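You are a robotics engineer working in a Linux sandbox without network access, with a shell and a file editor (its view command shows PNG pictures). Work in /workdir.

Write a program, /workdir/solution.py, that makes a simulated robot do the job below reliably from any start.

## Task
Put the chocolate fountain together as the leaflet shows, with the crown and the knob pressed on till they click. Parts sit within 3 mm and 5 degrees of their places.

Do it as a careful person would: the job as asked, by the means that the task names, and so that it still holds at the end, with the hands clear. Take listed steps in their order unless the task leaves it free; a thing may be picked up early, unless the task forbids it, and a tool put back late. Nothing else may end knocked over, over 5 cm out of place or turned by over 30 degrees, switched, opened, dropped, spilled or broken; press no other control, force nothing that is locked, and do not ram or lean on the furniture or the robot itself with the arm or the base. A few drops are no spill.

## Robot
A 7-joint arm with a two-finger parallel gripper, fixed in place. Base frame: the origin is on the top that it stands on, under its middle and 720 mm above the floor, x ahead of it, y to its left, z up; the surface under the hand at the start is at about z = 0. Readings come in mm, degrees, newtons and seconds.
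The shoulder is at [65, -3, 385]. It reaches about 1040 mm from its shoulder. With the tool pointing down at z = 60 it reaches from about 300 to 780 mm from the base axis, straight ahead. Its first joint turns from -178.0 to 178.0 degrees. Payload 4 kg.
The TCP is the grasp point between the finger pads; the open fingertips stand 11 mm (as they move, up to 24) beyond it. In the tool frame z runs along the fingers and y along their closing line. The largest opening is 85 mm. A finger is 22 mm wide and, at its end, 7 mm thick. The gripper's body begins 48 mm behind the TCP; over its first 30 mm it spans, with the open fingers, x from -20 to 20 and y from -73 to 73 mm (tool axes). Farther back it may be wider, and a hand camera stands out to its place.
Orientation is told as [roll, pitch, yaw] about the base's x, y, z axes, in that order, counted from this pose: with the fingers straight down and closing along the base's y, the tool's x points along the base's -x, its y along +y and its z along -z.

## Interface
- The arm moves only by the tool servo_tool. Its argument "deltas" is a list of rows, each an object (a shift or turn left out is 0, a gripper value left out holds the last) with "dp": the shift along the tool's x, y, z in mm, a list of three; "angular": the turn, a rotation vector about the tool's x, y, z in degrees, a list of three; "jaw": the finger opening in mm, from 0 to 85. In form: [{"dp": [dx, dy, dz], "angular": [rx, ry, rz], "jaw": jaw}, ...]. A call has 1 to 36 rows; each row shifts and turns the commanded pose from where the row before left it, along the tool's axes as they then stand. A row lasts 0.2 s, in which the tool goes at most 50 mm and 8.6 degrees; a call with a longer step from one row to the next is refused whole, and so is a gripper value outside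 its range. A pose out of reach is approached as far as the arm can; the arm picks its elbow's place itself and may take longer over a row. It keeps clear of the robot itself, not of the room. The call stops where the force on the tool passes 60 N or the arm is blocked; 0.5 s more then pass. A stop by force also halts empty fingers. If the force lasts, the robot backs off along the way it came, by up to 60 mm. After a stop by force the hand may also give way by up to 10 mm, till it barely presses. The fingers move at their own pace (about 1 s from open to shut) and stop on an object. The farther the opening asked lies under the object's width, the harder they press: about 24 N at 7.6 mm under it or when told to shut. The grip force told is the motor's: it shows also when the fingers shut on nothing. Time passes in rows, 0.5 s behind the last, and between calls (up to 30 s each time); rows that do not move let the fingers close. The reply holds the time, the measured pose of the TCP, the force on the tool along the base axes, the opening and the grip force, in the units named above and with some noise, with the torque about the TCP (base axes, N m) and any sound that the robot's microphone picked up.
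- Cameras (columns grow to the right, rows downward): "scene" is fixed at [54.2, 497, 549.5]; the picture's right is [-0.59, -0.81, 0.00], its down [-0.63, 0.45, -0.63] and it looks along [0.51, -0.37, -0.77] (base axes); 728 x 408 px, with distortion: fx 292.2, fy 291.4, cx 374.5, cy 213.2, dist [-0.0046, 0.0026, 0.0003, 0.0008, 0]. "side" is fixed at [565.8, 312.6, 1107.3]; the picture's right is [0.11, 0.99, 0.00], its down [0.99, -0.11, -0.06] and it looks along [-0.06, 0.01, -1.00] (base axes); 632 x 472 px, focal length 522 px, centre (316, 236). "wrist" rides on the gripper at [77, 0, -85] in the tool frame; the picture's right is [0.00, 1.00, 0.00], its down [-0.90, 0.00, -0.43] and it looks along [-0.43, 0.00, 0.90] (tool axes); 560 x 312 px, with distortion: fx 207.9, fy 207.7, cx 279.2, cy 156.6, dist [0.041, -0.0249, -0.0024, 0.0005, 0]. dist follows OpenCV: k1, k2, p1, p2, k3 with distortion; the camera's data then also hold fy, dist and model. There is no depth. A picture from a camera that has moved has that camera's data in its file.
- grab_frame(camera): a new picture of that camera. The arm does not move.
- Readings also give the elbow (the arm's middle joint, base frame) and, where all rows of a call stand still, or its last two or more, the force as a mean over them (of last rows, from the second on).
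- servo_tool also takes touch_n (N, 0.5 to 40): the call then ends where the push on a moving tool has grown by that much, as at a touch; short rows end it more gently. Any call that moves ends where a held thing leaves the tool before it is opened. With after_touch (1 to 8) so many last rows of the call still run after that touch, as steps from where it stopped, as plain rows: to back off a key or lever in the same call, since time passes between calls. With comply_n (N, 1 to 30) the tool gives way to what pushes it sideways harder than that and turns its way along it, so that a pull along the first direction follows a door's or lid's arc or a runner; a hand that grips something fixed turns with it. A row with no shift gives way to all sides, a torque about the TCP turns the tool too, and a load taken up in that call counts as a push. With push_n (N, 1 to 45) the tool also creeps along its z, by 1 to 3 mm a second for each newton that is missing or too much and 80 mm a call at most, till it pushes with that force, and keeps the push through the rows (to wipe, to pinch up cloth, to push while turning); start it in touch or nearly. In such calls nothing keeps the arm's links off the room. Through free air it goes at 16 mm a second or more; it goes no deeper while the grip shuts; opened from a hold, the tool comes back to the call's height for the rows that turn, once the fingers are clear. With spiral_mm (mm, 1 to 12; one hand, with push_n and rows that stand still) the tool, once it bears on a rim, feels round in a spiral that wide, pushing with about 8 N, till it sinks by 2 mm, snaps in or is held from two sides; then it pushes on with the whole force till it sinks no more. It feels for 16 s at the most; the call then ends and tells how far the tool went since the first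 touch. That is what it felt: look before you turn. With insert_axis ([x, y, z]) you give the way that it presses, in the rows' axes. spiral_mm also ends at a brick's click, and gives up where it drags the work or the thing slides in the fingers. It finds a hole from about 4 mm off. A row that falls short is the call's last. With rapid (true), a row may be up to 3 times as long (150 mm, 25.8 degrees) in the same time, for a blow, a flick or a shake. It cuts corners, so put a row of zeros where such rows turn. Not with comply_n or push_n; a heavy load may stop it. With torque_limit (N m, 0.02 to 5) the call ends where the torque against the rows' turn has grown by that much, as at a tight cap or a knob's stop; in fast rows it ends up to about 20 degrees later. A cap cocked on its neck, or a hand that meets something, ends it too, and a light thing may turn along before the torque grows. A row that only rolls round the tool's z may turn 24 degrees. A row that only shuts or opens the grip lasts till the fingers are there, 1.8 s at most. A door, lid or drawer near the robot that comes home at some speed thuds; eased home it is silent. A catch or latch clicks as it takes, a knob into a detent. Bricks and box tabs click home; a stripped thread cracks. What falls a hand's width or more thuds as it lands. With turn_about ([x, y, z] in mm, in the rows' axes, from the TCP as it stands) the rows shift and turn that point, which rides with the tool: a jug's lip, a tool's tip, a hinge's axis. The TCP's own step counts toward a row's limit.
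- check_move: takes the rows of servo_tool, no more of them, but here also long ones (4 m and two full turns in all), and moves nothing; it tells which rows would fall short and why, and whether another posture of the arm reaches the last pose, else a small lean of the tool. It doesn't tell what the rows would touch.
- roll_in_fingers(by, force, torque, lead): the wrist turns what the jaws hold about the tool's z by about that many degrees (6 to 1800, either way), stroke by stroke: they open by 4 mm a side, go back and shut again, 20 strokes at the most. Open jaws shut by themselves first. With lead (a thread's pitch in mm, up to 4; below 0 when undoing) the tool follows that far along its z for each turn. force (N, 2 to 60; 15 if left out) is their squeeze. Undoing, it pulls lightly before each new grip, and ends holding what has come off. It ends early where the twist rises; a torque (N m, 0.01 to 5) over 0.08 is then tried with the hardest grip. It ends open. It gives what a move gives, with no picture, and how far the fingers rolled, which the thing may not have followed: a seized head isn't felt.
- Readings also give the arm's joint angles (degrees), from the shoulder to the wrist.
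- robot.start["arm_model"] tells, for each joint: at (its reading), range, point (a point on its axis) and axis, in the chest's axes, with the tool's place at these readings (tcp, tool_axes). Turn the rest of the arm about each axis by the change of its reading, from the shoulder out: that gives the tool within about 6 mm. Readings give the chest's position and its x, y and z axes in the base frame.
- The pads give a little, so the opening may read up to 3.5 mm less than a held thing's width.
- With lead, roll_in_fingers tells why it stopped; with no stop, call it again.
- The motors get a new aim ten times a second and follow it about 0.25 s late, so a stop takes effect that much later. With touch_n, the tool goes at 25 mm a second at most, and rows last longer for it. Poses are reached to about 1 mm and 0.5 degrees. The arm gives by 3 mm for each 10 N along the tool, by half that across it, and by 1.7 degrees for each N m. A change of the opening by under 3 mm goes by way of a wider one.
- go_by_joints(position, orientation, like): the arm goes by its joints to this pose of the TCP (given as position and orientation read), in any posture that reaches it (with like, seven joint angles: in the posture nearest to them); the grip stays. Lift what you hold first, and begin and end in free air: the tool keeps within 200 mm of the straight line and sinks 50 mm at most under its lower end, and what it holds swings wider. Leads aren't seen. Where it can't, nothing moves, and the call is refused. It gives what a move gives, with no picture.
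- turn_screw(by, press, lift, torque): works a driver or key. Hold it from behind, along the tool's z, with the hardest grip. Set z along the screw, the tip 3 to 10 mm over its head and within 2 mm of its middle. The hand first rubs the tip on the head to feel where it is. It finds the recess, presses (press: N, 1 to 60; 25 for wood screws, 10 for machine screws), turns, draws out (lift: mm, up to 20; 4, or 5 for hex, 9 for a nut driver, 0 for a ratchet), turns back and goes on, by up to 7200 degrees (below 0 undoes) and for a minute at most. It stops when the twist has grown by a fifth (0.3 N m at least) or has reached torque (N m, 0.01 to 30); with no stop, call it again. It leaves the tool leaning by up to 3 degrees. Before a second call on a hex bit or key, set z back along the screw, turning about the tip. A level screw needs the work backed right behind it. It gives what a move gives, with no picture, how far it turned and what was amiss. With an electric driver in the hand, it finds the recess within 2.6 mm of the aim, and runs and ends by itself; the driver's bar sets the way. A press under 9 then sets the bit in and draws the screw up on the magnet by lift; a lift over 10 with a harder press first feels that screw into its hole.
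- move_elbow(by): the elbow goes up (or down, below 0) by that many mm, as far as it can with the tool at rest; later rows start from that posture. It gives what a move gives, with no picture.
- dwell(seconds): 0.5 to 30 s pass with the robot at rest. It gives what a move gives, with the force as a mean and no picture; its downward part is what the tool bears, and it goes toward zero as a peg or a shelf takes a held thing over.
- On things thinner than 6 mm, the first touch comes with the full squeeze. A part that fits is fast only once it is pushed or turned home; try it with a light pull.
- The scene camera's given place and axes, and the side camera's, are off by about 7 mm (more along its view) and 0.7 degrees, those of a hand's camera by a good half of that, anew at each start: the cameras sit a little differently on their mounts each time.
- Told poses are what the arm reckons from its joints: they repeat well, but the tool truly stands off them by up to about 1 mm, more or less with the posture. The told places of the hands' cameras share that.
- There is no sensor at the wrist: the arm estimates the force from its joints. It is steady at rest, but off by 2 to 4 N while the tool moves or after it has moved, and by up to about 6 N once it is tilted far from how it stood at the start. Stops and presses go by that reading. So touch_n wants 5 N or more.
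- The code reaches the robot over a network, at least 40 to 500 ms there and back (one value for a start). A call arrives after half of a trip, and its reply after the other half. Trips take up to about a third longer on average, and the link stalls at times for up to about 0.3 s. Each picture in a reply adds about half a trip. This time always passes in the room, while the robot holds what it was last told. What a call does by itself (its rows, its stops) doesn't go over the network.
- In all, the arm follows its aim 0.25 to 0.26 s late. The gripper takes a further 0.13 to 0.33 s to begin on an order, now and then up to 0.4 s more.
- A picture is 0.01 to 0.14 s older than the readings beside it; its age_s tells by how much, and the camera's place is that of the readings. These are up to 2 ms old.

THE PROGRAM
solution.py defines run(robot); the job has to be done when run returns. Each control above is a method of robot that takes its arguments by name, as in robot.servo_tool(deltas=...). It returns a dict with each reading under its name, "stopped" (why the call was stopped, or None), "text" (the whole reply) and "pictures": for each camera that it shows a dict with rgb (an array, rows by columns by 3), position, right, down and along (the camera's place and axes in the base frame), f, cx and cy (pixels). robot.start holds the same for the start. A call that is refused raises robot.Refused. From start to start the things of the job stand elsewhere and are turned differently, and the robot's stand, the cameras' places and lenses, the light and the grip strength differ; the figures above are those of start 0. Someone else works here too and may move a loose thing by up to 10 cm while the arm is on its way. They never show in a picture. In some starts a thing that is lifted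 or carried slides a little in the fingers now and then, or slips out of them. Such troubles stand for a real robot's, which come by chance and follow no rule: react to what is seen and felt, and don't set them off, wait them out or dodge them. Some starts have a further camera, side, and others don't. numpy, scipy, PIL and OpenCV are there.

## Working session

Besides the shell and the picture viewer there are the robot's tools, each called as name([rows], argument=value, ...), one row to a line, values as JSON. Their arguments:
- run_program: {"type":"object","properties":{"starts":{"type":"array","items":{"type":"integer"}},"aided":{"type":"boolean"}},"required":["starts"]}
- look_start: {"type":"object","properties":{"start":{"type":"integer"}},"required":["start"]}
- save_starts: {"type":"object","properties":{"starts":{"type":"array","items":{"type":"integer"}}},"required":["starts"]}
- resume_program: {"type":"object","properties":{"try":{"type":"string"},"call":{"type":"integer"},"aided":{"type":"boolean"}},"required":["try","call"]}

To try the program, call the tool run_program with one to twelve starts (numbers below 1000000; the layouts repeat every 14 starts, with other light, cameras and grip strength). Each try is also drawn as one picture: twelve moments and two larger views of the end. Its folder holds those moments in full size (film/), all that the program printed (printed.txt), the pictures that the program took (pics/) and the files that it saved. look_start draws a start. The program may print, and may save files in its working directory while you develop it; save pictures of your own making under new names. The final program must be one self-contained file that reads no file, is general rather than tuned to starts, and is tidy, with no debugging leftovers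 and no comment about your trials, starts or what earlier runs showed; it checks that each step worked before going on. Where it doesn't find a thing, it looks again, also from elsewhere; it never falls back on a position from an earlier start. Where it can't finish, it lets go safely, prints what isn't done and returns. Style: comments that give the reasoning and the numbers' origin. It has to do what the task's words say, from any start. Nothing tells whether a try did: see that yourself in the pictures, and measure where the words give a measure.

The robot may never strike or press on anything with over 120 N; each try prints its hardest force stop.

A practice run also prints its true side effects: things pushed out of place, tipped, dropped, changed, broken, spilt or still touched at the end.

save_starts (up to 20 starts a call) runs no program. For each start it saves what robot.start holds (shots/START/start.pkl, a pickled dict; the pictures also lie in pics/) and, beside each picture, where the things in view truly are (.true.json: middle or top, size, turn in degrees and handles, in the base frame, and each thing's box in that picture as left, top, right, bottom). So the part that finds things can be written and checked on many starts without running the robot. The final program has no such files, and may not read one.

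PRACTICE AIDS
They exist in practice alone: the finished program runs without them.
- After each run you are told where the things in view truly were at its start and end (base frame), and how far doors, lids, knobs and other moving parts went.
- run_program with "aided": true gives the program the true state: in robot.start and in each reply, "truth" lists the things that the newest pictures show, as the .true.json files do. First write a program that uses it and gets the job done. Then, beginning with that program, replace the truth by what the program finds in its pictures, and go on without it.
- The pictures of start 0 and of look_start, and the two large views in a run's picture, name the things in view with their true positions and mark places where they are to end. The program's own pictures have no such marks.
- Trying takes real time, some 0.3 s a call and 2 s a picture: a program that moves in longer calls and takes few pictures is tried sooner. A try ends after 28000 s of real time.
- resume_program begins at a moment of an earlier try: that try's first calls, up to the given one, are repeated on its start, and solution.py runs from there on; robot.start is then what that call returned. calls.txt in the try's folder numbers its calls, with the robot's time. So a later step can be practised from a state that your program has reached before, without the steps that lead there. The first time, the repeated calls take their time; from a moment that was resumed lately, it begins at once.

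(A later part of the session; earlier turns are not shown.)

```bash
cd /workdir && sed -n 420,600p src/p7_job.py; cat src/p5_arm.py
```

```text
        scene = self.scene
        return holding(scene.in_hand, scene.home(scene.held).p + UP * height + offset, azimuth)

    def line_up(self, azimuth, stations):
        """Come down station by station, looking at the part and at its place."""
        scene, name = self.scene, self.scene.held
        for height in stations:
            first = height == STEPS[name].stations[0]
            if not self.feel(self.over_seat(azimuth, height), pace=25, touch=None if first else TOUCH + 1):
                self.move(self.arm.tool.shifted(UP * 8))
            pictures = [self.arm.look()]
            scene.sight_held(pictures[0])
            if name == 'basin':  # it hides the base but for the console's tip, which is enough for a check
                seen = not scene.console_is_gone(pictures)
            else:
                seen = any(scene.sight_fountain(guide, pictures, 2) for guide in (STEPS[name].guide, 'basin'))
            if name == 'auger':
                scene.sight_fountain('base', pictures, spread=0.2)
            if first and not seen:
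                raise Trouble('the fountain is not where it was')

    def lower(self, azimuth, offset):
        """Lower the part till it bears on something, and tell how far above its seat that is."""
        arm, scene, name = self.arm, self.scene, self.scene.held
        step = STEPS[name]
        free = self.feel(self.over_seat(azimuth, step.enters + 5, offset), pace=4, touch=TOUCH)
        for height in (3.5, 2):  # joints stick a little: each correction on the way down takes out most of the rest
            goal = self.over_seat(azimuth, step.enters + height, offset)
            if free and flat_distance(goal.p, arm.tool.p) > 0.35:
                free = self.feel(goal, touch=TOUCH)
        # The arm gives 0.3 mm a newton and the part may sit a little high in the fingers, so aim 8 mm too deep.
        goal = self.over_seat(azimuth, -8, offset)
        if free and self.feel(goal, pace=3, touch=TOUCH) and not self.has_clicked(name):
            raise Trouble(f'the {name} met nothing at its place')
        gap = (arm.tool * scene.in_hand).p[2] - scene.home(name).p[2]
        if step.clicks and gap < step.within and not self.has_clicked(name):  # it rests on its catch
            self.feel(goal, pace=2, touch=14)  # about what the pads pass on before they slide
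        return gap

    def has_clicked(self, name):
        return STEPS[name].clicks and ('snap' in self.arm.heard or 'click' in self.arm.heard)

    def install(self):
        """Bring the held part to its place, let go of it there and look whether it stays."""
        arm, scene, name = self.arm, self.scene, self.scene.held
        step = STEPS[name]
        azimuths = sorted(self.placing_azimuths(name, self.way),
                          key=lambda a: self.placing_cost(name, scene.in_hand, a))
        azimuth = azimuths[self.carry_to([self.over_seat(a, 0) for a in azimuths], step.stations[0])]
        self.line_up(azimuth, step.stations)
        # If it rests on a rim, look again and try again, then 1 and 2 mm to each side.
        offsets = [np.zeros(3)] * 2 + [r * heading(azimuth + a) for r in (1, 2) for a in (0, 180, 90, 270)]
        twist, twists = 0, list(TWISTS)
        while True:
            gap = self.lower(azimuth + twist, offsets[0])
            if gap < step.within or self.has_clicked(name):
                break
            if name == 'auger' and gap < step.enters - 1.5 and twists:  # in the socket's mouth, but not square to it
                twist = twists.pop(0)
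            else:
                offsets.pop(0)
            self.move(arm.tool.shifted(UP * (step.stations[-1] - min(gap, step.enters) + 2)), pace=6)
            if not offsets:
                raise Trouble(f'the {name} does not go home')
            self.line_up(azimuth + twist, step.stations[-1:])
        self.let_go()
        fit = scene.fit(name, scene.home(name), [arm.look()], freedom((1.2, 1.2, 1), (1, 1, 0)))
        if fit.quality > SEEN:
            scene.loose[name] = fit.pose
        elif step.guide != 'tower':  # steel shows poorly against steel, but a ring that was felt to seat can't get away
            raise Trouble(f'the {name} is not to be seen at its place')

    def press(self, name, forces):
        """Press on a part's top with the fingertips, up to a click; tells how far above its seat it is then."""
        opening = 44 if name == 'crown' else 0  # on the crown's rim, which is 48 to 54 across; else on the middle
        top = self.scene.home(name)(UP * (SHAPES[name].height + fingertip(opening)))
        pose = min((Pose(top, hand(azimuth)) for azimuth in AZIMUTHS), key=lambda p: self.effort(p, opening, name))
        self.travel(pose.shifted(UP * 20), jaw=opening)
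        self.move(pose.shifted(UP * 20), pace=25)
        for force in forces:
            if not self.has_clicked(name):
                self.feel(pose.shifted(-UP * force * 0.4), pace=3, touch=force)  # a little more than the arm gives
        gap = self.arm.tool.p[2] - pose.p[2]
        self.feel(pose.shifted(UP * 40), pace=15)
        return gap

    def is_on(self, name):
        """Whether a part sits in its place. The auger also stands 9 mm too high, which doesn't show: so feel it."""
        scene = self.scene
        if name == 'auger' and scene.is_home(name, scene.loose[name]):
            scene.loose[name] = scene.home(name).shifted(UP * self.press(name, (TOUCH,)))
        return scene.is_home(name, scene.loose[name])

    def take_stock(self, name):
        """After a mishap, find out anew where the fountain and the part are."""
        scene = self.scene
        if scene.held not in (None, 'auger'):  # the slim auger hides nothing, and is safer in the fingers
            self.put_back()
        if self.has_clicked(name):
            return
        if not scene.held:
            self.unwind()
        if scene.built:
            self.inspect_fountain(CLEAR + 15)  # from high up, since a part that slipped out may be standing on it
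        elif flat_distance(scene.loose[name].p, scene.base.p) > 140:  # nearer than that, the basin covers the base
            self.inspect_fountain()
        if not scene.held:
            self.look_for(name, scene.loose[name].p)

    def attempt(self, name):
        """One try at fitting a part, from whatever state it is in."""
        scene = self.scene
        if not (scene.held or self.has_clicked(name) or self.is_on(name)):
            self.fetch(name)
        if scene.held:
            self.install()
            if not (self.has_clicked(name) or self.is_on(name)):
                raise Trouble(f'the {name} does not sit right')
        if STEPS[name].clicks and not self.has_clicked(name):
            self.press(name, (20, 35))  # a catch may take more force than a weak grip passes on
            if not self.has_clicked(name):
                raise Trouble(f'the {name} does not click')

    def fit_part(self, name):
        self.arm.heard = ''
        for count in range(10):
            try:
                if count:
                    self.take_stock(name)
                self.attempt(name)
            except self.mishaps as mishap:
                print(f'Fitting the {name}: {mishap}.')
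            else:
                del self.scene.loose[name]
                self.scene.built.append(name)
                return
        raise Trouble(f'the {name} could not be fitted')

    def withdraw(self):
        """Set down what is still held, on its board or else right below, and draw the hand up."""
        arm = self.arm
        try:
            if self.scene.held:
                self.put_back()
        except self.mishaps:
            if self.scene.held:
                arm.step(-UP * arm.tool.p[2], pace=5, touch=TOUCH)
                arm.grip(self.gripped + PLAY)
        arm.go(self.raised(arm.tool, CLEAR + 30), pace=25)

    def run(self):
        try:
            self.survey()
            self.inspect_fountain()
            for name in STEPS:
                self.fit_part(name)
            print('The fountain is put together.')
        except self.mishaps as mishap:
            print(f'Giving up: {mishap}. Not fitted:', ', '.join(n for n in STEPS if n not in self.scene.built))
        self.withdraw()


def run(robot):
    Job(robot).run()


# ---------------------------------------------------------------------- the arm

class Trouble(Exception):
    """A step did not work out; the message says how."""


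class Arm:
    """Moves, grip and pictures. Each move is reckoned from the measured pose, so errors don't add up."""

    def __init__(self, robot):
        self.robot = robot
        self.mount = np.zeros(6)  # the camera's error on the hand: 3 shifts, 3 turns
        self.heard = ''           # the sounds since this was last cleared
        self.read(robot.start)
        self.axes = self.tool.R  # the commanded axes, in which the rows are given

    def read(self, reply):
        turned = Rotation.from_euler('xyz', reply['orientation'], degrees=True).as_matrix()
        self.tool = Pose(reply['position'], turned @ hand(180))
        self.width, self.stopped = reply['width'], reply.get('stopped')
        self.heard += str(reply.get('heard') or '')

    def rows(self, shift, spin, pace):
        """Rows for a straight move, eased in and out, and the commanded axes after them."""
        full = max(np.linalg.norm(shift) / pace, np.linalg.norm(spin) / 8.0, 0.01)  # a row turns 8.6 degrees at most
        shares = np.r_[0.4, np.ones(int(np.ceil(full - 0.8))), 0.4] if full > 1 else np.ones(1)
        rows, axes = [], self.axes
        for share in shares / shares.sum():
            rows.append({'dp': (share * shift @ axes).tolist(), 'angular': (share * spin @ axes).tolist()})
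            axes = turn(share * spin) @ axes
        return rows, axes

    def step(self, shift, spin=np.zeros(3), pace=40, jaw=None, touch=None):
        """Move by a shift and a turn (base axes), at `pace` mm a row. Tells whether it got to the end."""
        rows, axes = self.rows(np.array(shift, float), spin, pace)
        if jaw is not None:
            rows[0]['jaw'] = jaw
        for first in range(0, len(rows), 36):  # the most that a call takes
            self.read(self.robot.servo_tool(deltas=rows[first:first + 36], **({'touch_n': touch} if touch else {})))
            if self.stopped:
                break
        self.axes = axes
        if np.linalg.norm(turn_from(axes, self.tool.R)) > 2.5:  # more than the arm gives: the turn was cut short
            self.axes = self.tool.R
        return not self.stopped

    def go(self, goal, **options):
        return self.step(goal.p - self.tool.p, turn_from(self.tool.R, goal.R), **options)

    def reaches(self, poses):
        """Whether the arm can go through these poses in straight lines."""
        rows, last = [], self.tool
        for pose in poses:
            spin = turn_from(last.R, pose.R) @ last.R
            rows.append({'dp': last.inverse()(pose.p).tolist(), 'angular': spin.tolist()})
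            last = pose
        return 'would fall short' not in self.robot.check_move(deltas=rows)

    def swing_to(self, goal):
        """Go there by the joints, into the posture with the elbow up and the wrist untwisted."""
        angles = Rotation.from_matrix(goal.R @ hand(180).T).as_euler('xyz', degrees=True)
        like = [azimuth_of(goal.p - SHOULDER), 25, 0, 100, 0, 45, 0]
        self.read(self.robot.go_by_joints(position=goal.p.tolist(), orientation=angles.tolist(), like=like))
        self.axes = self.tool.R if self.stopped else goal.R

    def grip(self, opening):
        self.read(self.robot.servo_tool(deltas=[{'jaw': opening}]))

    def look(self):
        return Picture(self.robot.grab_frame(camera='wrist')['pictures']['wrist'], self.tool, self.width, self.mount)
```

```bash
cd /workdir && cat src/p1_geom.py src/p2_hand.py src/p2z_shapes.py
```

```text
from dataclasses import dataclass

import cv2
import numpy as np
from scipy.spatial.transform import Rotation

# ---------------------------------------------------------------------- geometry

UP = np.array([0.0, 0.0, 1.0])


class Pose:
    """A place p and the axes R (as columns) of a frame."""

    def __init__(self, p, R=np.eye(3)):
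        self.p, self.R = np.array(p, float), np.array(R, float)

    def __call__(self, points):
        return np.asarray(points, float) @ self.R.T + self.p

    def __mul__(self, other):
        return Pose(self(other.p), self.R @ other.R)

    def inverse(self):
        return Pose(-self.p @ self.R, self.R.T)

    def shifted(self, by):
        return Pose(self.p + by, self.R)

    def turned(self, by, about=None):
        """Turned by a rotation vector (outer axes) about a point, or about its own place."""
        about = self.p if about is None else about
        return Pose(about + turn(by) @ (self.p - about), turn(by) @ self.R)

    @property
    def axis(self):
        return self.R[:, 2]


def turn(vector):
    return Rotation.from_rotvec(np.array(vector, float), degrees=True).as_matrix()


def turn_from(a, b):
    """The turn (rotation vector) that brings the axes a onto b."""
    return Rotation.from_matrix(b @ a.T).as_rotvec(degrees=True)


def turn_between(a, b):
    """The shortest turn (rotation vector) that brings the unit vector a onto b."""
    normal = np.cross(a, b)
    return normal * angle_between(a, b) / max(np.linalg.norm(normal), 1e-9)


def angle_between(a, b):
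    return np.degrees(np.arctan2(np.linalg.norm(np.cross(a, b)), a @ b))


def tilt_of(pose):
    return angle_between(pose.axis, UP)


def heading(azimuth):
    return np.array([np.cos(np.radians(azimuth)), np.sin(np.radians(azimuth)), 0.0])


def azimuth_of(vector):
    return np.degrees(np.arctan2(vector[1], vector[0]))


def wrap(angle, period=360):
    return (angle + period / 2) % period - period / 2


def flat_distance(a, b):
    return np.linalg.norm((np.asarray(a) - b)[..., :2], axis=-1)


# ---------------------------------------------------------------------- the hand's build

def hand(azimuth, lean=0):
    """Tool axes with the camera's side toward the azimuth; a lean swings the fingers out under the camera."""
    return turn(UP * azimuth) @ turn([0, -lean, 0]) @ np.diag([1.0, -1.0, -1.0])


def fingertip(width):
    """How far the fingertips stand beyond the TCP: they swing on 57 mm links, from 11 (open) to 24."""
    return 24 - 57 + np.sqrt(57 ** 2 - (width / 2 - 6) ** 2)


def finger_blocks(width):
    """Corners (tool frame) of blocks that enclose the fingers and the palm, as they show in the wrist camera."""
    y, z = width / 2, fingertip(width)
    outlines = [(11, [(y, z), (y + 7.5, z), (y + 14, z - 38), (y, z - 38)]),
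                (19.5, [(y + 1, z - 42), (y + 10, z - 37), (y + 20, z - 48), (22, -80), (6, -74)]),
                (13, [(y + 2, z - 38), (y + 14, z - 38), (y + 32, z - 48), (70, -85), (20, -85)]),
                (30, [(0, -63), (30, -63), (30, -90), (0, -90)])]
    return [np.array([(a * half, side * y, z) for y, z in outline for a in (-1, 1)])
            for half, outline in outlines for side in (-1, 1)]


def box_points(x, y, z):
    """A box filled with points at most 14 mm apart, which is less than the room that is kept round them."""
    steps = [np.linspace(a, b, int((b - a) / 14) + 2) for a, b in (x, y, z)]
    return np.stack(np.meshgrid(*steps), -1).reshape(-1, 3)


# From the robot's description and its arm model.
SHOULDER = np.array([62.0, 0.0, 385.0])
WRIST = 310.0  # from the TCP back to the wrist joint
CAMERA = Pose([77, 0, -85], np.array([[0, 1, 0], [-0.903, 0, -0.43], [-0.43, 0, 0.903]]).T)
# What lies behind the fingers (tool frame), measured in pictures of the hand.
HAND_BODY = np.concatenate([box_points((-20, 20), (-73, 73), (-95, -35)),      # knuckles
                            box_points((-45, 45), (-45, 45), (-330, -78)),     # body and wrist
                            box_points((38, 98), (-30, 30), (-125, -84)),      # camera
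                            box_points((38, 85), (-50, 50), (-180, -125)),     # the box behind the camera
                            box_points((-62, -38), (-30, 30), (-135, -85))])   # the box opposite


# ---------------------------------------------------------------------- the parts' shapes

class Shape:
    """A part that is round about its z axis, with the origin in the middle of its underside.

    section: (radius, height) corners of its cut, which hides what lies behind it.
    rings: (radius, height) of the circles that show as edges.
    sides: pairs of such corners; the cone between them shows as a silhouette.
    """

    def __init__(self, section, rings, sides=()):
        self.section = np.array(section, float)
        self.section[:, 1] += 1e-3 * np.arange(len(section))  # so that no face is exactly flat
        self.rings, self.sides = rings, sides
        self.radius, self.height = np.max(section, axis=0)
        self.middle = UP * self.height / 2
        cut = [np.linspace(a, b, int(np.hypot(*(b - a)) / 14) + 2) for a, b in zip(self.section, self.section[1:])]
        self.skin = np.array([r * heading(a) + z * UP for r, z in np.concatenate(cut) for a in range(0, 360, 30)])

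    def tilts(self, angle):
        """That much tilt about x and y as a doubt; less for tall parts, whose ends it would move far."""
        return np.array([angle, angle, 0]) / np.sqrt(max(self.height / 40, 1))

    def distance(self, points):
        """About how far the nearest of these points (own frame) is from the part, with its hollows filled."""
        r, z = self.section.T
        beyond = np.maximum(np.hypot(points[:, :1], points[:, 1:2]) - r, points[:, 2:] - z)
        return np.maximum(beyond, -points[:, 2:]).min()

    def hides(self, points, eye):
        """Which points (own frame) lie behind the part: each ray to the eye is cut with each cone."""
        ray = eye - points
        ray /= np.linalg.norm(ray, axis=1, keepdims=True)
        (r0, z0), (r1, z1) = self.section[:-1].T, self.section[1:].T
        slope = (r1 - r0) / (z1 - z0)
        at, grow = r0 + slope * (points[:, 2:] - z0), slope * ray[:, 2:]
        a = np.sum(ray[:, :2] ** 2, 1)[:, None] - grow ** 2
        b = np.sum(ray[:, :2] * points[:, :2], 1)[:, None] - at * grow
        c = np.sum(points[:, :2] ** 2, 1)[:, None] - at ** 2
        hidden = np.zeros(len(points), bool)
        with np.errstate(all='ignore'):
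            for sign in (-1, 1):
                t = (-b + sign * np.sqrt(b * b - a * c)) / a
                along = (points[:, 2:] + t * ray[:, 2:] - z0) / (z1 - z0)
                hidden |= np.any((t > 1.5) & (along >= 0) & (along <= 1), axis=1)  # not by the face it lies on
        return hidden

    def edges(self, eye):
        """Points on the edges as seen from the eye (own frame), their directions, and which edge each is on."""
        spacing = np.linalg.norm(eye - self.middle) / 70  # about 3 pixels
        points, tangents = [], []
        for r, z in self.rings:
            a = np.linspace(0, 2 * np.pi, int(np.clip(2 * np.pi * r / spacing, 16, 90)), endpoint=False)
            points.append(np.c_[r * np.cos(a), r * np.sin(a), z + 0 * a])
            tangents.append(np.c_[-np.sin(a), np.cos(a), 0 * a])
        for (r0, z0), (r1, z1) in self.sides:
            # The rays graze the cone where its radius, continued to the eye's height, is the eye's foot.
            graze = (r0 + (r1 - r0) * (eye[2] - z0) / (z1 - z0)) / max(np.hypot(eye[0], eye[1]), 1e-6)
            line = np.zeros((0, 6))
            for sign in (-1, 1) if abs(graze) < 0.95 else ():
                out = heading(azimuth_of(eye) + sign * np.degrees(np.arccos(graze)))
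                a, b = r0 * out + z0 * UP, r1 * out + z1 * UP
                seen = np.linalg.norm(np.cross(b - a, eye - a)) / np.linalg.norm(eye - a)
                s = np.linspace(0, 1, int(seen / spacing) + 3)[1:-1, None]
                line = np.r_[line, np.c_[a + s * (b - a), 0 * s + (b - a) / np.linalg.norm(b - a)]]
            points.append(line[:, :3])
            tangents.append(line[:, 3:])
        label = np.repeat(np.arange(len(points)), [len(p) for p in points])
        return np.concatenate(points), np.concatenate(tangents), label


class Base(Shape):
    """The motor housing, and the console that stands out from it along its x. The console's edges are labelled -1."""

    FRONT, SIDE, TOP, ROUND = 137.3, 35.5, 29.7, 8.0  # the console's faces, and the radius of its edges

    def distance(self, points):
        x, y, z = points.T
        return min(super().distance(points), np.max([-x, x - self.FRONT, abs(y) - self.SIDE, z - self.TOP], 0).min())

    def edges(self, eye):
        points, tangents, label = super().edges(eye)
        x, y = self.FRONT - self.ROUND, self.SIDE - self.ROUND
        for z, up in ((self.TOP - self.ROUND, UP), (self.ROUND, -UP)):
            for a, b, out in (((78, y, z), (x, y, z), heading(90)), ((78, -y, z), (x, -y, z), heading(-90)),
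                              ((x, -y, z), (x, y, z), heading(0))):
                a, b = np.array(a), np.array(b)
                normal = np.cross(b - a, eye - a)
                normal *= np.sign(normal @ out) / np.linalg.norm(normal)
                if normal @ up > 0:  # the rays graze this edge's rounding
                    s = np.linspace(0.05, 0.95, 20)[:, None]
                    points = np.r_[points, a + s * (b - a) + self.ROUND * normal]
                    tangents = np.r_[tangents, 0 * s + (b - a) / np.linalg.norm(b - a)]
                    label = np.r_[label, np.full(len(s), -1)]
        return points, tangents, label


class Auger(Shape):
    """Seen from an end, its thin flights merge into a cylinder; from the side, the core shows between them."""

    # Only the bare rod and the socket tell where it lies lengthwise, so their sides are counted three times.
    CORE = Shape([(0, 0), (9, 0), (9, 17), (5, 17), (5, 165.5), (0, 165.5)], [(4.3, 165.6), (8.8, 0)],
                 [((5.1, 22), (5.1, 134))] + 3 * [((5.1, 134), (5.1, 165)), ((9.1, 0), (9.1, 16))])

    def as_seen_from(self, eye):
        return self.CORE if 50 < angle_between(eye - self.middle, UP) < 130 else super()

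    def hides(self, points, eye):
        return self.as_seen_from(eye).hides(points, eye)

    def edges(self, eye):
        return self.as_seen_from(eye).edges(eye)


TABLE = -0.7  # the table's top, as the arm reckons heights
BOARD = 8.0   # the top of the drying boards


def tier(rim, collar):
    """A dome of that outer radius under a collar of that outer radius, with a wall of 3.45 mm."""
    bore = collar - 3.45
    return Shape([(bore, 0), (rim, 0), (rim - 1.5, 3), (0.4 * collar + 0.6 * rim, 11), (collar, 16), (collar, 25),
                  (bore, 25), (bore, 16)],
                 [(rim, -0.3), (rim - 0.9, 3.4), (collar, 25), (bore, 25)])


# The parts of the kit: overall sizes as they are, details measured in close pictures.
SHAPES = {
    'base': Base([(74, 0), (74, 6), (71, 8), (67, 53), (66, 59), (7.7, 59), (7.7, 70), (4, 71), (4, 85), (0, 85)],
                 [(66.05, 59), (67.1, 53.6)]),
    'basin': Shape([(8, 0), (62, 0), (76, 12), (86.5, 35.8), (83.2, 35.8), (74, 14), (60, 4), (13, 4), (13, 11),
                    (8, 11), (8, 0)],
                   [(86.5, 35.8), (83.1, 35.9), (7.8, 11.4)]),
    'auger': Auger([(0, 0), (8.5, 0), (8.5, 16), (11, 18), (11, 128), (5, 130), (5, 165.5), (0, 165.5)],
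                   [(4.3, 165.6), (8.8, 0)],
                   [((5.1, 136), (5.1, 165)), ((12, 20), (12, 126)), ((9, 0), (9, 14))]),
    'tower': Shape([(13.5, 0), (27, 0), (27, 49), (24.5, 51), (24.5, 77), (22, 79), (22, 105), (19.5, 107),
                    (19.5, 133), (17, 135), (16.55, 164.8), (13.45, 164.8), (13.5, 0)],
                   [(16.55, 164.8), (13.45, 164.8), (19.3, 133.5), (21.85, 105.5), (24.4, 77.5), (27.1, 48.8),
                    (27, -0.3)],
                   [((16.9, 135), (16.9, 165)), ((19.4, 107), (19.4, 133)), ((21.9, 79), (21.9, 105)),
                    ((24.4, 51), (24.4, 77)), ((26.9, 0), (26.9, 49))]),
    'largest tier': tier(62, 27.9),
    'large tier': tier(53, 25.4),
    'small tier': tier(44, 22.9),
    'smallest tier': tier(35, 20.4),
    'crown': Shape([(17.5, 0), (20, 0), (20, 12), (26.8, 23.8), (24.3, 24), (15.8, 13), (13.5, 13), (13.5, 8),
                    (17.5, 8), (17.5, 0)],
                   [(26.8, 23.7), (24.25, 24.1), (15.8, 13.1), (13.45, 13), (20.25, 0)],
                   [((20.1, 0), (20.1, 12))]),
    'knob': Shape([(0, 0), (12.8, 0), (12.8, 12), (11.3, 19.3), (0, 19.3)],
                  [(11.3, 19.3), (12.7, 0)],
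                  [((12.8, 0), (12.8, 12))]),
}
```

```bash
cd /workdir && cat src/p3_vision.py src/p4_fit.py; cat dev/build.sh
```

```text
# ---------------------------------------------------------------------- finding shapes in pictures

class Picture:
    """One picture of the wrist camera; `mount` is that camera's error on the hand (3 shifts, 3 turns)."""

    def __init__(self, data, tool, width, mount):
        self.tool, self.width = tool, width
        u, _, vt = np.linalg.svd(np.array([data['right'], data['down'], data['along']], float).T)
        self.told = Pose(data['position'], u @ vt)
        self.focal = np.array([data['f'], data.get('fy', data['f'])])
        self.centre = np.array([data['cx'], data['cy']])
        self.dist = np.array(data.get('dist', np.zeros(5)), float)
        rgb = cv2.GaussianBlur(data['rgb'].astype(np.float32), (0, 0), 0.6)
        self.rgb = rgb / np.median(rgb)  # so that bright and dim rooms look alike
        # Steel fades into the boards in brightness but not in colour, so colour counts threefold for edges.
        grey = self.rgb.mean(2, keepdims=True)
        self.tone = grey + 3 * (self.rgb - grey)
        # Each pixel's edge, as a vector at twice the edge's angle (so that its sign doesn't count).
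        gx, gy = (cv2.Sobel(self.tone, -1, *order) / 8 for order in ((1, 0), (0, 1)))
        power = np.sum(gx * gx + gy * gy, 2) + (0.05 * (self.rgb.mean(2) + 0.3)) ** 2  # 5 % a pixel is mere grain
        ridges = np.dstack([np.sum(gx * gx - gy * gy, 2), np.sum(2 * gx * gy, 2)]) / power[..., None]
        self.ridges = cv2.GaussianBlur(ridges, (0, 0), 0.7)
        self.set_mount(mount)

    def set_mount(self, mount):
        """Correct the camera's place, and mark the pixels that are free of the fingers."""
        self.camera = self.told * Pose(mount[:3], turn(mount[3:]))
        self.free = np.zeros(self.rgb.shape[:2], np.uint8)
        self.free[4:-4, 4:-4] = 1
        for block in finger_blocks(self.width):
            hull = cv2.convexHull(self.project(self.tool(block), distort=False).astype(np.int32))
            cv2.fillConvexPoly(self.free, hull, 0)
        self.free = cv2.erode(self.free, np.ones((4, 4), np.uint8))

    def project(self, points, camera=None, distort=True):
        q = (camera or self.camera).inverse()(points)
        xy = q[..., :2] / np.maximum(q[..., 2:], 1.0)
        if distort:
            k1, k2, p1, p2, k3 = self.dist
            x, y = xy[..., 0], xy[..., 1]
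            r2 = np.minimum(x * x + y * y, 2.6)  # the lens model holds only out to the picture's corners
            gain = 1 + r2 * (k1 + r2 * (k2 + r2 * k3))
            near = r2 < 2.6
            xy = np.stack([x * gain + near * (2 * p1 * x * y + p2 * (r2 + 2 * x * x)),
                           y * gain + near * (2 * p2 * x * y + p1 * (r2 + 2 * y * y))], -1)
        return np.clip(xy * self.focal + self.centre, -3000, 3000)

    @staticmethod
    def sample(layer, uv, mode=cv2.INTER_LINEAR):
        uv = np.asarray(uv, np.float32)
        rows = uv.reshape(len(uv), -1, 2)
        return cv2.remap(layer, rows, None, mode).reshape(uv.shape[:-1] + layer.shape[2:])

    def shows(self, uv):
        return self.sample(self.free, uv, cv2.INTER_NEAREST) > 0


class Trace:
    """A part's visible edge points in one picture, and the picture's edges within `reach` pixels of each."""

    STEP = 0.5  # pixels

    def __init__(self, shape, pose, picture, reach, others=()):
        self.picture = picture
        points, tangents, label = shape.edges(pose.inverse()(picture.camera.p))
        uv = picture.project(pose(points))
        along = picture.project(pose(points + 0.1 * tangents)) - uv
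        seen = ~shape.hides(points, pose.inverse()(picture.camera.p))
        whole = max(seen.sum(), 1)
        seen &= picture.shows(uv)
        for body, at in others:
            seen &= ~body.hides(at.inverse()(pose(points)), at.inverse()(picture.camera.p))
        self.share = seen.sum() / whole
        along = along[seen] / np.maximum(np.linalg.norm(along[seen], axis=1, keepdims=True), 1e-9)
        self.points, self.label, self.uv = points[seen], label[seen], uv[seen]
        self.normal = along[:, ::-1] * [1, -1]
        self.offsets = np.arange(-np.ceil(reach) - 2, np.ceil(reach) + 2.1, self.STEP)
        self.strength = np.zeros((len(self.uv), len(self.offsets)))
        if len(self.uv):
            grid = (self.uv[:, None, None] + self.offsets[:, None, None] * self.normal[:, None, None]
                    + np.array([-1.5, 0, 1.5])[:, None] * along[:, None, None])
            tone = picture.sample(picture.tone, grid, cv2.INTER_CUBIC)
            across = np.linalg.norm(np.gradient(tone.mean(2), self.STEP, axis=1), axis=2)
            lengthwise = np.linalg.norm(tone[:, :, 2] - tone[:, :, 0], axis=2) / 3
            self.strength = across * picture.shows(grid[:, :, 1])
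            grain = 0.035 * (tone.mean((2, 3)) + 0.3)
            # An edge counts as far as it stands out from the grain and runs the right way.
            self.merit = self.strength ** 2 / (self.strength ** 2 + (3 * lengthwise) ** 2 + grain ** 2)
            self.peak = np.zeros_like(self.strength, bool)
            s = self.strength
            self.peak[:, 1:-1] = (s[:, 1:-1] > s[:, :-2]) & (s[:, 1:-1] >= s[:, 2:]) & (s[:, :-2] * s[:, 2:] > 0)
        else:
            self.merit, self.peak = self.strength, self.strength > 0

    def shift(self, pose, camera=None):
        """How far (pixels) each point lies along its normal when the part has this pose."""
        return np.sum((self.picture.project(pose(self.points), camera) - self.uv) * self.normal, 1)

    def match(self, shift, spread):
        """For each point the best edge near its shifted place: the edge's offset and its merit."""
        score = self.peak * self.merit * np.exp(-0.5 * ((self.offsets - shift[:, None]) / spread) ** 2)
        rows, k = np.arange(len(score)), np.clip(score.argmax(1), 1, len(self.offsets) - 2)
        # A parabola through the peak and its neighbours places the edge between the samples.
        a, b, c = (self.strength[rows, k + d] for d in (-1, 0, 1))
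        fine = np.clip(0.5 * (c - a) / np.maximum(2 * b - a - c, 1e-9), -0.5, 0.5)
        return self.offsets[k] + fine * self.STEP, self.merit[rows, k] * (score[rows, k] > 0.003)


def freedom(shift, tilt=(0, 0, 0), axes=np.eye(3)):
    """The ways a pose may be off, as rows of shift and turn, each one standard deviation."""
    rows = np.diag([*shift, *tilt]).astype(float) @ np.kron(np.eye(2), axes.T)
    return rows[np.any(rows != 0, axis=1)]


EDGE_NOISE = 0.8  # pixels; more than a single edge scatters, because neighbouring points err alike


class Fit:
    """The pose near a guess at which a shape's edges lie on the edges of the pictures.

    ways: how far off the guess may be (see freedom). others: shapes and poses of what may hide the part.
    Of the result, quality is the share of the visible outline that lies on an edge, count the number of its
    points, and share how much of the outline the best picture shows.
    """

    def __init__(self, shape, guess, pictures, ways, others=(), pivot=None):
        pivot = guess.p if pivot is None else pivot

        def place(q):
            return guess.turned(q @ ways[:, 3:], pivot).shifted(q @ ways[:, :3])

        def trace(q, reach):
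            """The traces at these parameters, and how many pixels each parameter moves each of their points."""
            traces = [Trace(shape, place(q), picture, reach, others) for picture in pictures]
            traces = [t for t in traces if len(t.uv) >= 5]
            nudged = [place(q + d) for d in np.eye(len(q)) * 0.02]
            return traces, [np.stack([t.shift(pose) for pose in nudged], 1) / 0.02 for t in traces]

        q = np.zeros(len(ways))
        self.pose, self.quality, self.count, self.share, self.traces = guess, 0.0, 0, 0.0, []
        traces, slopes = trace(q, 0)
        if not traces:
            return
        # Reflections make false edges, so the pose is first sought among random tries, in narrowing rounds.
        spread = max(np.percentile(np.linalg.norm(s, axis=1), 80) for s in slopes)
        tries = np.random.default_rng(0).normal(size=(min(60 * 3 ** (len(q) - 1), 2000), len(q)))
        tries[0], scale = 0, 1.0
        while scale * spread > 0.6:  # pixels
            traces, slopes = trace(q, min(2.5 * scale * spread + 1, 30))
            score = -np.sum((q + scale * tries) ** 2, 1)
            for t, slope in zip(traces, slopes):
                width = max(0.2 * scale * spread, 0.7)
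                blur = np.exp(-0.5 * ((t.offsets - t.offsets[:, None]) / width) ** 2)
                merit = np.max((t.merit * t.peak)[:, :, None] * blur, axis=1)
                k = np.rint((scale * tries @ slope.T - t.offsets[0]) / t.STEP).astype(int)
                score += merit[np.arange(len(merit)), np.clip(k, 0, len(t.offsets) - 1)].sum(1)
            q, scale = q + scale * tries[score.argmax()], scale * 0.45
        # Then by least squares on the nearest edges, with less and less weight for those that stay off.
        for tolerance in (1.2, 0.8, 0.6, 0.5):
            traces, slopes = trace(q, 2)
            normal, pull = np.eye(len(q)), -q
            for t, slope in zip(traces, slopes):
                offset, merit = t.match(np.zeros(len(slope)), 1.5 * tolerance)
                weight = merit / (1 + (offset / tolerance) ** 2) ** 2 / EDGE_NOISE ** 2
                normal, pull = normal + slope.T * weight @ slope, pull + slope.T @ (weight * offset)
            q = q + np.linalg.solve(normal, pull)
        self.pose = place(q)
        self.traces, _ = trace(q, 2)
        if self.traces:
            offset, merit = np.concatenate([t.match(np.zeros(len(t.uv)), 0.8) for t in self.traces], 1)
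            self.quality, self.count = np.mean(merit * np.exp(-0.5 * (offset / 0.7) ** 2)), len(merit)
            self.share = max(t.share for t in self.traces)

    def weakest(self):
        """The quality among the edges that run one way, for the worst way. A table's edge fits one way only."""
        ways = np.array([heading(a)[:2] for a in range(0, 180, 30)]).T
        hits, weights = 0, 1
        for t in self.traces:
            offset, merit = t.match(np.zeros(len(t.uv)), 0.8)
            weight = (t.normal @ ways) ** 8
            hits, weights = hits + (merit * np.exp(-0.5 * (offset / 0.7) ** 2)) @ weight, weights + weight.sum(0)
        return np.min(hits / weights)


def scan(shape, rest, pictures, low, high, slack=0):
    """Likely poses, best first, of a shape that lies like `rest` anywhere in the rectangle from low to high.

    Every 2 mm the outline is laid over each picture's edges. It is worked out afresh only for each 40 mm tile.
    slack: by how many such steps the pictures may disagree.
    """
    tiles = np.ceil((np.array(high) - low) / 40).astype(int).clip(1)
    within = np.stack(np.meshgrid(*[np.arange(-19, 20, 2)] * 2, indexing='ij'), -1)
    total, weight = np.zeros(tiles * 20), np.zeros(tiles * 20)
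    for picture in pictures:
        score, share = np.zeros(total.shape, np.float32), np.zeros(total.shape, np.float32)
        for i, j in np.ndindex(*tiles):
            pose = rest.shifted([low[0] + 40 * i + 20, low[1] + 40 * j + 20, 0])
            ray = pose(shape.middle) - picture.camera.p
            if np.linalg.norm(ray) > 520 or angle_between(ray, picture.camera.axis) > 55:  # too small, or out of view
                continue
            eye = pose.inverse()(picture.camera.p)
            points, tangents, label = shape.edges(eye)
            keep = np.flatnonzero((label >= 0) & ~shape.hides(points, eye))
            keep = keep[::len(keep) // 70 + 1]
            points = pose(points[keep])
            uv = picture.project(points)
            du, dv = (picture.project(points + 0.1 * tangents[keep] @ pose.R.T) - uv).T
            wanted = np.c_[dv * dv - du * du, -2 * du * dv] / np.maximum(du * du + dv * dv, 1e-12)[:, None]
            slope = np.stack([picture.project(points + d) - picture.project(points - d) for d in np.eye(3)[:2]]) / 2
            uv = uv + np.tensordot(within, slope, 1)
            seen = picture.shows(uv)
            tile = np.s_[20 * i:20 * i + 20, 20 * j:20 * j + 20]
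            score[tile] = np.mean(np.sum(picture.sample(picture.ridges, uv) * wanted, -1) * seen, -1)
            share[tile] = seen.mean(-1)
        total += cv2.dilate(score, np.ones((slack + 1, slack + 1), np.uint8))
        weight += share
    score = cv2.GaussianBlur(total / (weight + 0.4), (0, 0), 0.3 * slack + 0.3)
    peaks = np.argwhere((score == cv2.dilate(score, np.ones((9, 9), np.uint8))) & (score > 0.05))
    peaks = peaks[np.argsort(-score[tuple(peaks.T)])]
    return [(score[i, j], rest.shifted([low[0] + 2 * i + 1, low[1] + 2 * j + 1, 0])) for i, j in peaks]


def calibrate(sightings, pictures, mount):
    """The camera's error on the hand, such that each part stands at one place in all pictures of it.

    sightings: for each part its shape and its pose; they are given back with the poses corrected.
    """
    traces = []
    for k, (shape, pose) in enumerate(sightings):
        for picture in pictures:
            fit = Fit(shape, pose, [picture], freedom((4, 4, 3)))
            if fit.quality > 0.42 and fit.share > 0.6:  # only clear views: a false one would bend the result
                traces.append((k, fit.traces[0]))
    poses = [pose for _, pose in sightings]
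    matches = [t.match(np.zeros(len(t.uv)), 0.8) for _, t in traces]
    size = 6 + 2 * len(poses)
    # The robot's description has the camera off by some 4 mm (more along its view) and 0.4 degrees.
    prior = np.r_[1 / np.array([4, 4, 5, 0.4, 0.4, 0.4]) ** 2, np.full(size - 6, 1e-3)]
    for tolerance in (8, 4, 2, 1, 0.7, 0.7):  # pixels
        normal, pull = np.diag(prior), -prior * np.r_[mount, np.zeros(size - 6)]
        for (k, t), (offset, merit) in zip(traces, matches):
            camera = t.picture.told * Pose(mount[:3], turn(mount[3:]))
            shift = t.shift(poses[k], camera)
            slope = np.zeros((len(shift), size))
            for i, d in enumerate(np.eye(6) * 0.01):
                slope[:, i] = (t.shift(poses[k], camera * Pose(d[:3], turn(d[3:]))) - shift) / 0.01
            for i, d in enumerate(np.eye(3)[:2] * 0.01):
                slope[:, 6 + 2 * k + i] = (t.shift(poses[k].shifted(d), camera) - shift) / 0.01
            weight = merit / (1 + ((offset - shift) / tolerance) ** 2) ** 2 / EDGE_NOISE ** 2
            normal, pull = normal + slope.T * weight @ slope, pull + slope.T @ (weight * (offset - shift))
        step = np.linalg.solve(normal, pull)
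        mount = mount + step[:6]
        poses = [pose.shifted([*d, 0]) for pose, d in zip(poses, step[6:].reshape(-1, 2))]
    return mount, [(shape, pose) for (shape, _), pose in zip(sightings, poses)]


def brightness(shape, pose, picture):
    """How much whiter a part is than what lies round it: the ratio in their darkest colour."""
    eye = pose.inverse()(picture.camera.p)
    across = np.cross(UP, eye) / max(np.hypot(eye[0], eye[1]), 1e-6)
    middle = np.linspace(0.3, 1, 12)[:, None] * shape.height * UP
    levels = []
    for offsets in (np.array([-2, 0, 2]), np.array([-1, 1]) * (shape.radius + 6)):
        uv = picture.project(pose(middle[:, None] + offsets[:, None] * across)).reshape(-1, 2)
        levels.append(picture.sample(picture.rgb, uv)[picture.shows(uv)].min(1))
    return np.percentile(levels[0], 25) / np.median(levels[1]) if min(map(len, levels)) > 3 else 0.0


def darkness(shape, pose, picture):
    """How light a part is in its brightest colour, as a share of the picture's usual level."""
    uv = picture.project(pose(shape.skin[~shape.hides(shape.skin, pose.inverse()(picture.camera.p))]))
    levels = picture.sample(picture.rgb, uv)[picture.shows(uv)].max(1)
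    return np.median(levels) if len(levels) > 3 else 1.0


def board_turn(pictures, near):
    """The direction of the blue board's sides (-45 to 45), from its outline seen from above."""
    x, y = np.meshgrid(*[np.arange(-300, 300, 2.0)] * 2, indexing='ij')
    grid = near + np.stack([x, y, 0 * x], -1)
    votes = np.zeros(grid.shape[:2])
    for picture in pictures:
        uv = picture.project(grid)
        red, green, blue = picture.sample(picture.rgb, uv).transpose(2, 0, 1)
        votes += picture.shows(uv) * np.where((blue > 1.4 * red) & (blue > 1.15 * green), 1, -1)
    mask = cv2.morphologyEx((votes > 0).astype(np.uint8), cv2.MORPH_OPEN, np.ones((5, 5), np.uint8))
    outlines, _ = cv2.findContours(mask, cv2.RETR_EXTERNAL, cv2.CHAIN_APPROX_NONE)
    if not outlines:
        return 0.0  # the auger's turn is then found by feel
    return wrap(-cv2.minAreaRect(max(outlines, key=cv2.contourArea))[2], 90)


def best_views(shape, pose, pictures):
    """The one or two pictures that show a part at that pose largest and most completely."""
    worth = [Trace(shape, pose, p, 0).share ** 2 / np.linalg.norm(pose.p - p.camera.p) for p in pictures]
    return [pictures[k] for k in np.argsort(worth)[::-1][:2] if worth[k] > 0.6 * max(worth) > 0]


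def console_edges(base, pictures):
    """How much edge the pictures show along the outline of the console, for this pose of the base."""
    traces = [Trace(SHAPES['base'], base, picture, 4) for picture in pictures]
    return sum(np.sum((t.merit * t.peak)[t.label < 0].max(1, initial=0)) for t in traces)
cd /workdir; cat $(ls src/p*.py | LC_ALL=C sort) > dev/final.py; if [ "$1" = final ]; then cp dev/final.py solution.py; else cat dev/final.py dev/tail.py > solution.py; fi; python3 -m pyflakes dev/final.py 2>/dev/null; python3 -c "import ast;ast.parse(open('solution.py').read())"; wc -l dev/final.py
```

```bash
cd /workdir && sed -n 100,122p runs/023_start207/calls.txt | cut -c1-400; cat runs/023_start207/printed.txt; cat runs/024_start207/printed.txt runs/025_start207/printed.txt
```

```text
100 239.6 s servo_tool
101 239.7 s grab_frame
102 241.1 s servo_tool
103 241.8 s servo_tool
104 242.6 s servo_tool
105 244.9 s servo_tool
106 245.7 s servo_tool
107 247.1 s servo_tool
108 248.9 s servo_tool
109 248.9 s grab_frame
110 251.2 s servo_tool
111 252.0 s servo_tool
112 254.7 s servo_tool
113 256.0 s servo_tool
114 257.4 s servo_tool
115 258.8 s go_by_joints
116 259.0 s check_move
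117 261.7 s servo_tool
118 261.8 s grab_frame
119 263.2 s servo_tool
120 263.2 s grab_frame
121 265.6 s servo_tool
122 267.0 s servo_tool
Fitting the tower: the tower does not go home.
Fitting the tower: the tower does not go home.
Fitting the tower: the tower does not go home.
Fitting the tower: the tower does not go home.
Fitting the tower: the tower does not go home.
Fitting the tower: the tower does not go home.
Fitting the tower: the tower does not go home.
Fitting the tower: the tower slipped out of the fingers.
Fitting the tower: the tower does not go home.
Fitting the tower: the tower does not go home.
Giving up: the tower could not be fitted. Not fitted: tower, largest tier, large tier, small tier, smallest tier, crown, knob
{'position': [359.1, 375.5, 280.5], 'orientation': [0.0, 0.0, -130.3], 'contact_force': [-0.2, -0.9, -1.7], 'width': 0.0, 'stopped': None}
[{'name': 'fountain basin', 'centre': [359.0, 376.0, 78.0], 'size': [173.0, 173.0, 36.0], 'yaw': 120.0, 'tilt': 0, 'foot_top_z': [60.0, 96.0]}, {'name': 'fountain auger', 'centre': [359.0, 377.0, 155.0], 'size': [24.0, 24.0, 166.0], 'yaw': 88.0, 'tilt': 0, 'foot_top_z': [72.0, 238.0]}]
{'position': [359.8, 375.4, 262.0], 'orientation': [0.0, 0.0, -129.8], 'contact_force': [-1.1, -0.9, -0.6], 'width': 0.0, 'stopped': "stopped in row 9: the force on the tool changed by as much as was asked; the commanded pose now lies on the row's line, as far along as the tool got"}
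[{'name': 'fountain basin', 'centre': [359.0, 376.0, 78.0], 'size': [173.0, 173.0, 36.0], 'yaw': 120.0, 'tilt': 0, 'foot_top_z': [60.0, 96.0]}, {'name': 'fountain auger', 'centre': [359.0, 377.0, 155.0], 'size': [24.0, 24.0, 166.0], 'yaw': 88.0, 'tilt': 0, 'foot_top_z': [72.0, 238.0]}]
```

resume_program(try="023_start207", call=113, aided=true)

```text
start 207: the program ran to its end; ended at 256 s after 1 calls; force stops 0; side effects: none; picture: runs/026_start207/film.png
truly, at the start (base frame, mm): chocolate fountain base middle [391.0, 375.0, 43.0], turned 87.0 degrees; fountain basin middle [355.0, 57.0, 27.0], turned 90.0 degrees; fountain auger middle [500.0, 36.0, 92.0], turned 90.0 degrees; fountain tower middle [501.0, -35.0, 92.0], turned 90.0 degrees; largest fountain tier middle [337.0, 551.0, 22.0], turned 96.0 degrees; large fountain tier middle [467.0, 694.0, 22.0], turned 96.0 degrees; small fountain tier middle [483.0, 557.0, 22.0], turned 96.0 degrees; smallest fountain tier middle [317.0, 689.0, 22.0], turned 96.0 degrees; fountain crown middle [499.0, 101.0, 21.0], turned 90.0 degrees; control knob middle [499.0, 168.0, 19.0], turned 90.0 degrees; leaflet middle [115.0, 456.0, 133.0], turned 96.0 degrees; teal drying board middle [400.0, 618.0, 5.0], turned 96.0 degrees; blue drying board middle [400.0, 57.0, 12.0], turned 90.0 degrees
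truly, at the end (base frame, mm): chocolate fountain base middle [391.0, 375.0, 43.0], turned 87.0 degrees; fountain basin middle [359.0, 376.0, 78.0], turned 120.0 degrees; fountain auger middle [359.0, 377.0, 155.0], turned 88.0 degrees; fountain tower middle [501.0, -35.0, 92.0], turned 90.0 degrees; largest fountain tier middle [337.0, 551.0, 22.0], turned 96.0 degrees; large fountain tier middle [467.0, 694.0, 22.0], turned 96.0 degrees; small fountain tier middle [483.0, 557.0, 22.0], turned 96.0 degrees; smallest fountain tier middle [317.0, 689.0, 22.0], turned 96.0 degrees; fountain crown middle [499.0, 101.0, 21.0], turned 90.0 degrees; control knob middle [499.0, 168.0, 19.0], turned 90.0 degrees; leaflet middle [115.0, 456.0, 133.0], turned 96.0 degrees; teal drying board middle [400.0, 618.0, 5.0], turned 96.0 degrees; blue drying board middle [400.0, 57.0, 12.0], turned 90.0 degrees
{'position': [359.2, 375.1, 300.8], 'orientation': [0.0, 0.1, -129.8], 'contact_force': [-0.1, -1.3, -1.8], 'width': 0.0, 'stopped': None}
[{'name': 'fountain basin', 'centre': [359.0, 376.0, 78.0], 'size': [173.0, 173.0, 36.0], 'yaw': 120.0, 'tilt': 0, 'foot_top_z': [60.0, 96.0]}, {'name': 'fountain auger', 'centre': [359.0, 377.0, 155.0], 'size': [24.0, 24.0, 166.0], 'yaw': 88.0, 'tilt': 0, 'foot_top_z': [72.0, 238.0]}]
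```

resume_program(try="023_start207", call=114, aided=true)

```text
start 207: the program ran to its end; ended at 258 s after 1 calls; force stops 0; side effects: none; picture: runs/027_start207/film.png
truly, at the start (base frame, mm): chocolate fountain base middle [391.0, 375.0, 43.0], turned 87.0 degrees; fountain basin middle [355.0, 57.0, 27.0], turned 90.0 degrees; fountain auger middle [500.0, 36.0, 92.0], turned 90.0 degrees; fountain tower middle [501.0, -35.0, 92.0], turned 90.0 degrees; largest fountain tier middle [337.0, 551.0, 22.0], turned 96.0 degrees; large fountain tier middle [467.0, 694.0, 22.0], turned 96.0 degrees; small fountain tier middle [483.0, 557.0, 22.0], turned 96.0 degrees; smallest fountain tier middle [317.0, 689.0, 22.0], turned 96.0 degrees; fountain crown middle [499.0, 101.0, 21.0], turned 90.0 degrees; control knob middle [499.0, 168.0, 19.0], turned 90.0 degrees; leaflet middle [115.0, 456.0, 133.0], turned 96.0 degrees; teal drying board middle [400.0, 618.0, 5.0], turned 96.0 degrees; blue drying board middle [400.0, 57.0, 12.0], turned 90.0 degrees
truly, at the end (base frame, mm): chocolate fountain base middle [391.0, 375.0, 43.0], turned 87.0 degrees; fountain basin middle [359.0, 376.0, 78.0], turned 120.0 degrees; fountain auger middle [359.0, 377.0, 155.0], turned 88.0 degrees; fountain tower middle [501.0, -35.0, 92.0], turned 90.0 degrees; largest fountain tier middle [337.0, 551.0, 22.0], turned 96.0 degrees; large fountain tier middle [467.0, 694.0, 22.0], turned 96.0 degrees; small fountain tier middle [483.0, 557.0, 22.0], turned 96.0 degrees; smallest fountain tier middle [317.0, 689.0, 22.0], turned 96.0 degrees; fountain crown middle [499.0, 101.0, 21.0], turned 90.0 degrees; control knob middle [499.0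, 168.0, 19.0], turned 90.0 degrees; leaflet middle [115.0, 456.0, 133.0], turned 96.0 degrees
{'position': [358.6, 374.6, 399.6], 'orientation': [0.0, 0.1, -129.8], 'contact_force': [-1.2, -0.9, -0.3], 'width': 0.0, 'stopped': None}
[{'name': 'fountain basin', 'centre': [359.0, 376.0, 78.0], 'size': [173.0, 173.0, 36.0], 'yaw': 120.0, 'tilt': 0, 'foot_top_z': [60.0, 96.0]}, {'name': 'fountain auger', 'centre': [359.0, 377.0, 155.0], 'size': [24.0, 24.0, 166.0], 'yaw': 88.0, 'tilt': 0, 'foot_top_z': [72.0, 238.0]}]
```

resume_program(try="023_start207", call=115, aided=true)

```text
start 207: the program ran to its end; ended at 259 s after 1 calls; force stops 0; side effects: none; picture: runs/028_start207/film.png
truly, at the start (base frame, mm): chocolate fountain base middle [391.0, 375.0, 43.0], turned 87.0 degrees; fountain basin middle [355.0, 57.0, 27.0], turned 90.0 degrees; fountain auger middle [500.0, 36.0, 92.0], turned 90.0 degrees; fountain tower middle [501.0, -35.0, 92.0], turned 90.0 degrees; largest fountain tier middle [337.0, 551.0, 22.0], turned 96.0 degrees; large fountain tier middle [467.0, 694.0, 22.0], turned 96.0 degrees; small fountain tier middle [483.0, 557.0, 22.0], turned 96.0 degrees; smallest fountain tier middle [317.0, 689.0, 22.0], turned 96.0 degrees; fountain crown middle [499.0, 101.0, 21.0], turned 90.0 degrees; control knob middle [499.0, 168.0, 19.0], turned 90.0 degrees; leaflet middle [115.0, 456.0, 133.0], turned 96.0 degrees; teal drying board middle [400.0, 618.0, 5.0], turned 96.0 degrees; blue drying board middle [400.0, 57.0, 12.0], turned 90.0 degrees
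truly, at the end (base frame, mm): chocolate fountain base middle [391.0, 375.0, 43.0], turned 87.0 degrees; fountain basin middle [359.0, 376.0, 78.0], turned 120.0 degrees; fountain auger middle [359.0, 377.0, 155.0], turned 88.0 degrees; fountain tower middle [501.0, -35.0, 92.0], turned 90.0 degrees; largest fountain tier middle [337.0, 551.0, 22.0], turned 96.0 degrees; large fountain tier middle [467.0, 694.0, 22.0], turned 96.0 degrees; small fountain tier middle [483.0, 557.0, 22.0], turned 96.0 degrees; smallest fountain tier middle [317.0, 689.0, 22.0], turned 96.0 degrees; fountain crown middle [499.0, 101.0, 21.0], turned 90.0 degrees; control knob middle [499.0, 168.0, 19.0], turned 90.0 degrees
{'position': [400.5, 299.3, 420.3], 'orientation': [-0.1, 10.1, -139.7], 'contact_force': [-1.0, 0.0, -2.2], 'width': 0.0, 'stopped': None}
[{'name': 'fountain basin', 'centre': [359.0, 376.0, 78.0], 'size': [173.0, 173.0, 36.0], 'yaw': 120.0, 'tilt': 0, 'foot_top_z': [60.0, 96.0]}, {'name': 'fountain auger', 'centre': [359.0, 377.0, 155.0], 'size': [24.0, 24.0, 166.0], 'yaw': 88.0, 'tilt': 0, 'foot_top_z': [72.0, 238.0]}]
```

```bash
cd /workdir && sed -n 115,160p runs/023_start207/calls.txt | tr '\n' ';'; ls runs/023_start207/pics | head -60 | tr '\n' ' '; cat dev/pp.py
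```

```text
115 258.8 s go_by_joints;116 259.0 s check_move;117 261.7 s servo_tool;118 261.8 s grab_frame;119 263.2 s servo_tool;120 263.2 s grab_frame;121 265.6 s servo_tool;122 267.0 s servo_tool;123 267.1 s grab_frame;124 269.4 s servo_tool;125 270.9 s servo_tool;126 271.8 s check_move;127 276.2 s servo_tool;128 279.6 s servo_tool;129 282.1 s servo_tool;130 282.9 s servo_tool;131 283.0 s grab_frame;132 285.4 s servo_tool;133 285.5 s grab_frame;134 290.4 s servo_tool;135 291.1 s servo_tool;136 291.2 s grab_frame;137 293.2 s servo_tool;138 294.7 s servo_tool;139 296.5 s servo_tool;140 297.3 s servo_tool;141 297.3 s grab_frame;142 299.3 s servo_tool;143 300.8 s servo_tool;144 302.6 s servo_tool;145 303.4 s servo_tool;146 303.5 s grab_frame;147 305.4 s servo_tool;148 307.2 s servo_tool;149 308.9 s servo_tool;150 309.7 s servo_tool;151 309.8 s grab_frame;152 311.8 s servo_tool;153 313.4 s servo_tool;154 315.2 s servo_tool;155 316.0 s servo_tool;156 316.1 s grab_frame;157 318.0 s servo_tool;158 319.6 s servo_tool;159 321.6 s servo_tool;160 322.4 s servo_tool;000_scene.json 000_scene.png 000_side.json 000_side.png 000_wrist.json 000_wrist.png 005_wrist.json 005_wrist.png 008_wrist.json 008_wrist.png 010_wrist.json 010_wrist.png 013_wrist.json 013_wrist.png 015_wrist.json 015_wrist.png 020_wrist.json 020_wrist.png 025_wrist.json 025_wrist.png 030_wrist.json 030_wrist.png 034_wrist.json 034_wrist.png 036_wrist.json 036_wrist.png 038_wrist.json 038_wrist.png 044_wrist.json 044_wrist.png 049_wrist.json 049_wrist.png 055_wrist.json 055_wrist.png 060_wrist.json 060_wrist.png 065_wrist.json 065_wrist.png 070_wrist.json 070_wrist.png 075_wrist.json 075_wrist.png 078_wrist.json 078_wrist.png 081_wrist.json 081_wrist.png 091_wrist.json 091_wrist.png 099_wrist.json 099_wrist.png 1000_wrist.json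 1000_wrist.png 1005_wrist.json 1005_wrist.png 1010_wrist.json 1010_wrist.png 1015_wrist.json 1015_wrist.png 1020_wrist.json 1020_wrist.png import sys,glob,os,cv2,numpy as np,json
d,a,b=sys.argv[1],int(sys.argv[2]),int(sys.argv[3]); s=float(sys.argv[4]) if len(sys.argv)>4 else 1
fs=sorted(glob.glob(f'/workdir/runs/{d}/pics/*_wrist.png'),key=lambda f:int(os.path.basename(f).split('_')[0]))
ims=[]
for f in fs:
    n=int(os.path.basename(f).split('_')[0])
    if a<=n<=b:
        im=(255*(cv2.imread(f)/255.)**0.75).astype(np.uint8)[::-1,::-1].copy(); im=cv2.resize(im,None,fx=s,fy=s,interpolation=cv2.INTER_CUBIC)
        j=json.load(open(f[:-3]+'json')); j=j.get('camera_data',j)
        cv2.putText(im,f"{n} {np.round(j['position']).astype(int).tolist()}",(4,16),0,0.5,(0,255,255),1); ims.append(im)
k=max(1,int(1700//ims[0].shape[1]))
while len(ims)%k: ims.append(ims[0]*0)
cv2.imwrite('/workdir/v/a.png',np.vstack([np.hstack(ims[i:i+k]) for i in range(0,len(ims),k)]))
print(len(ims))
```

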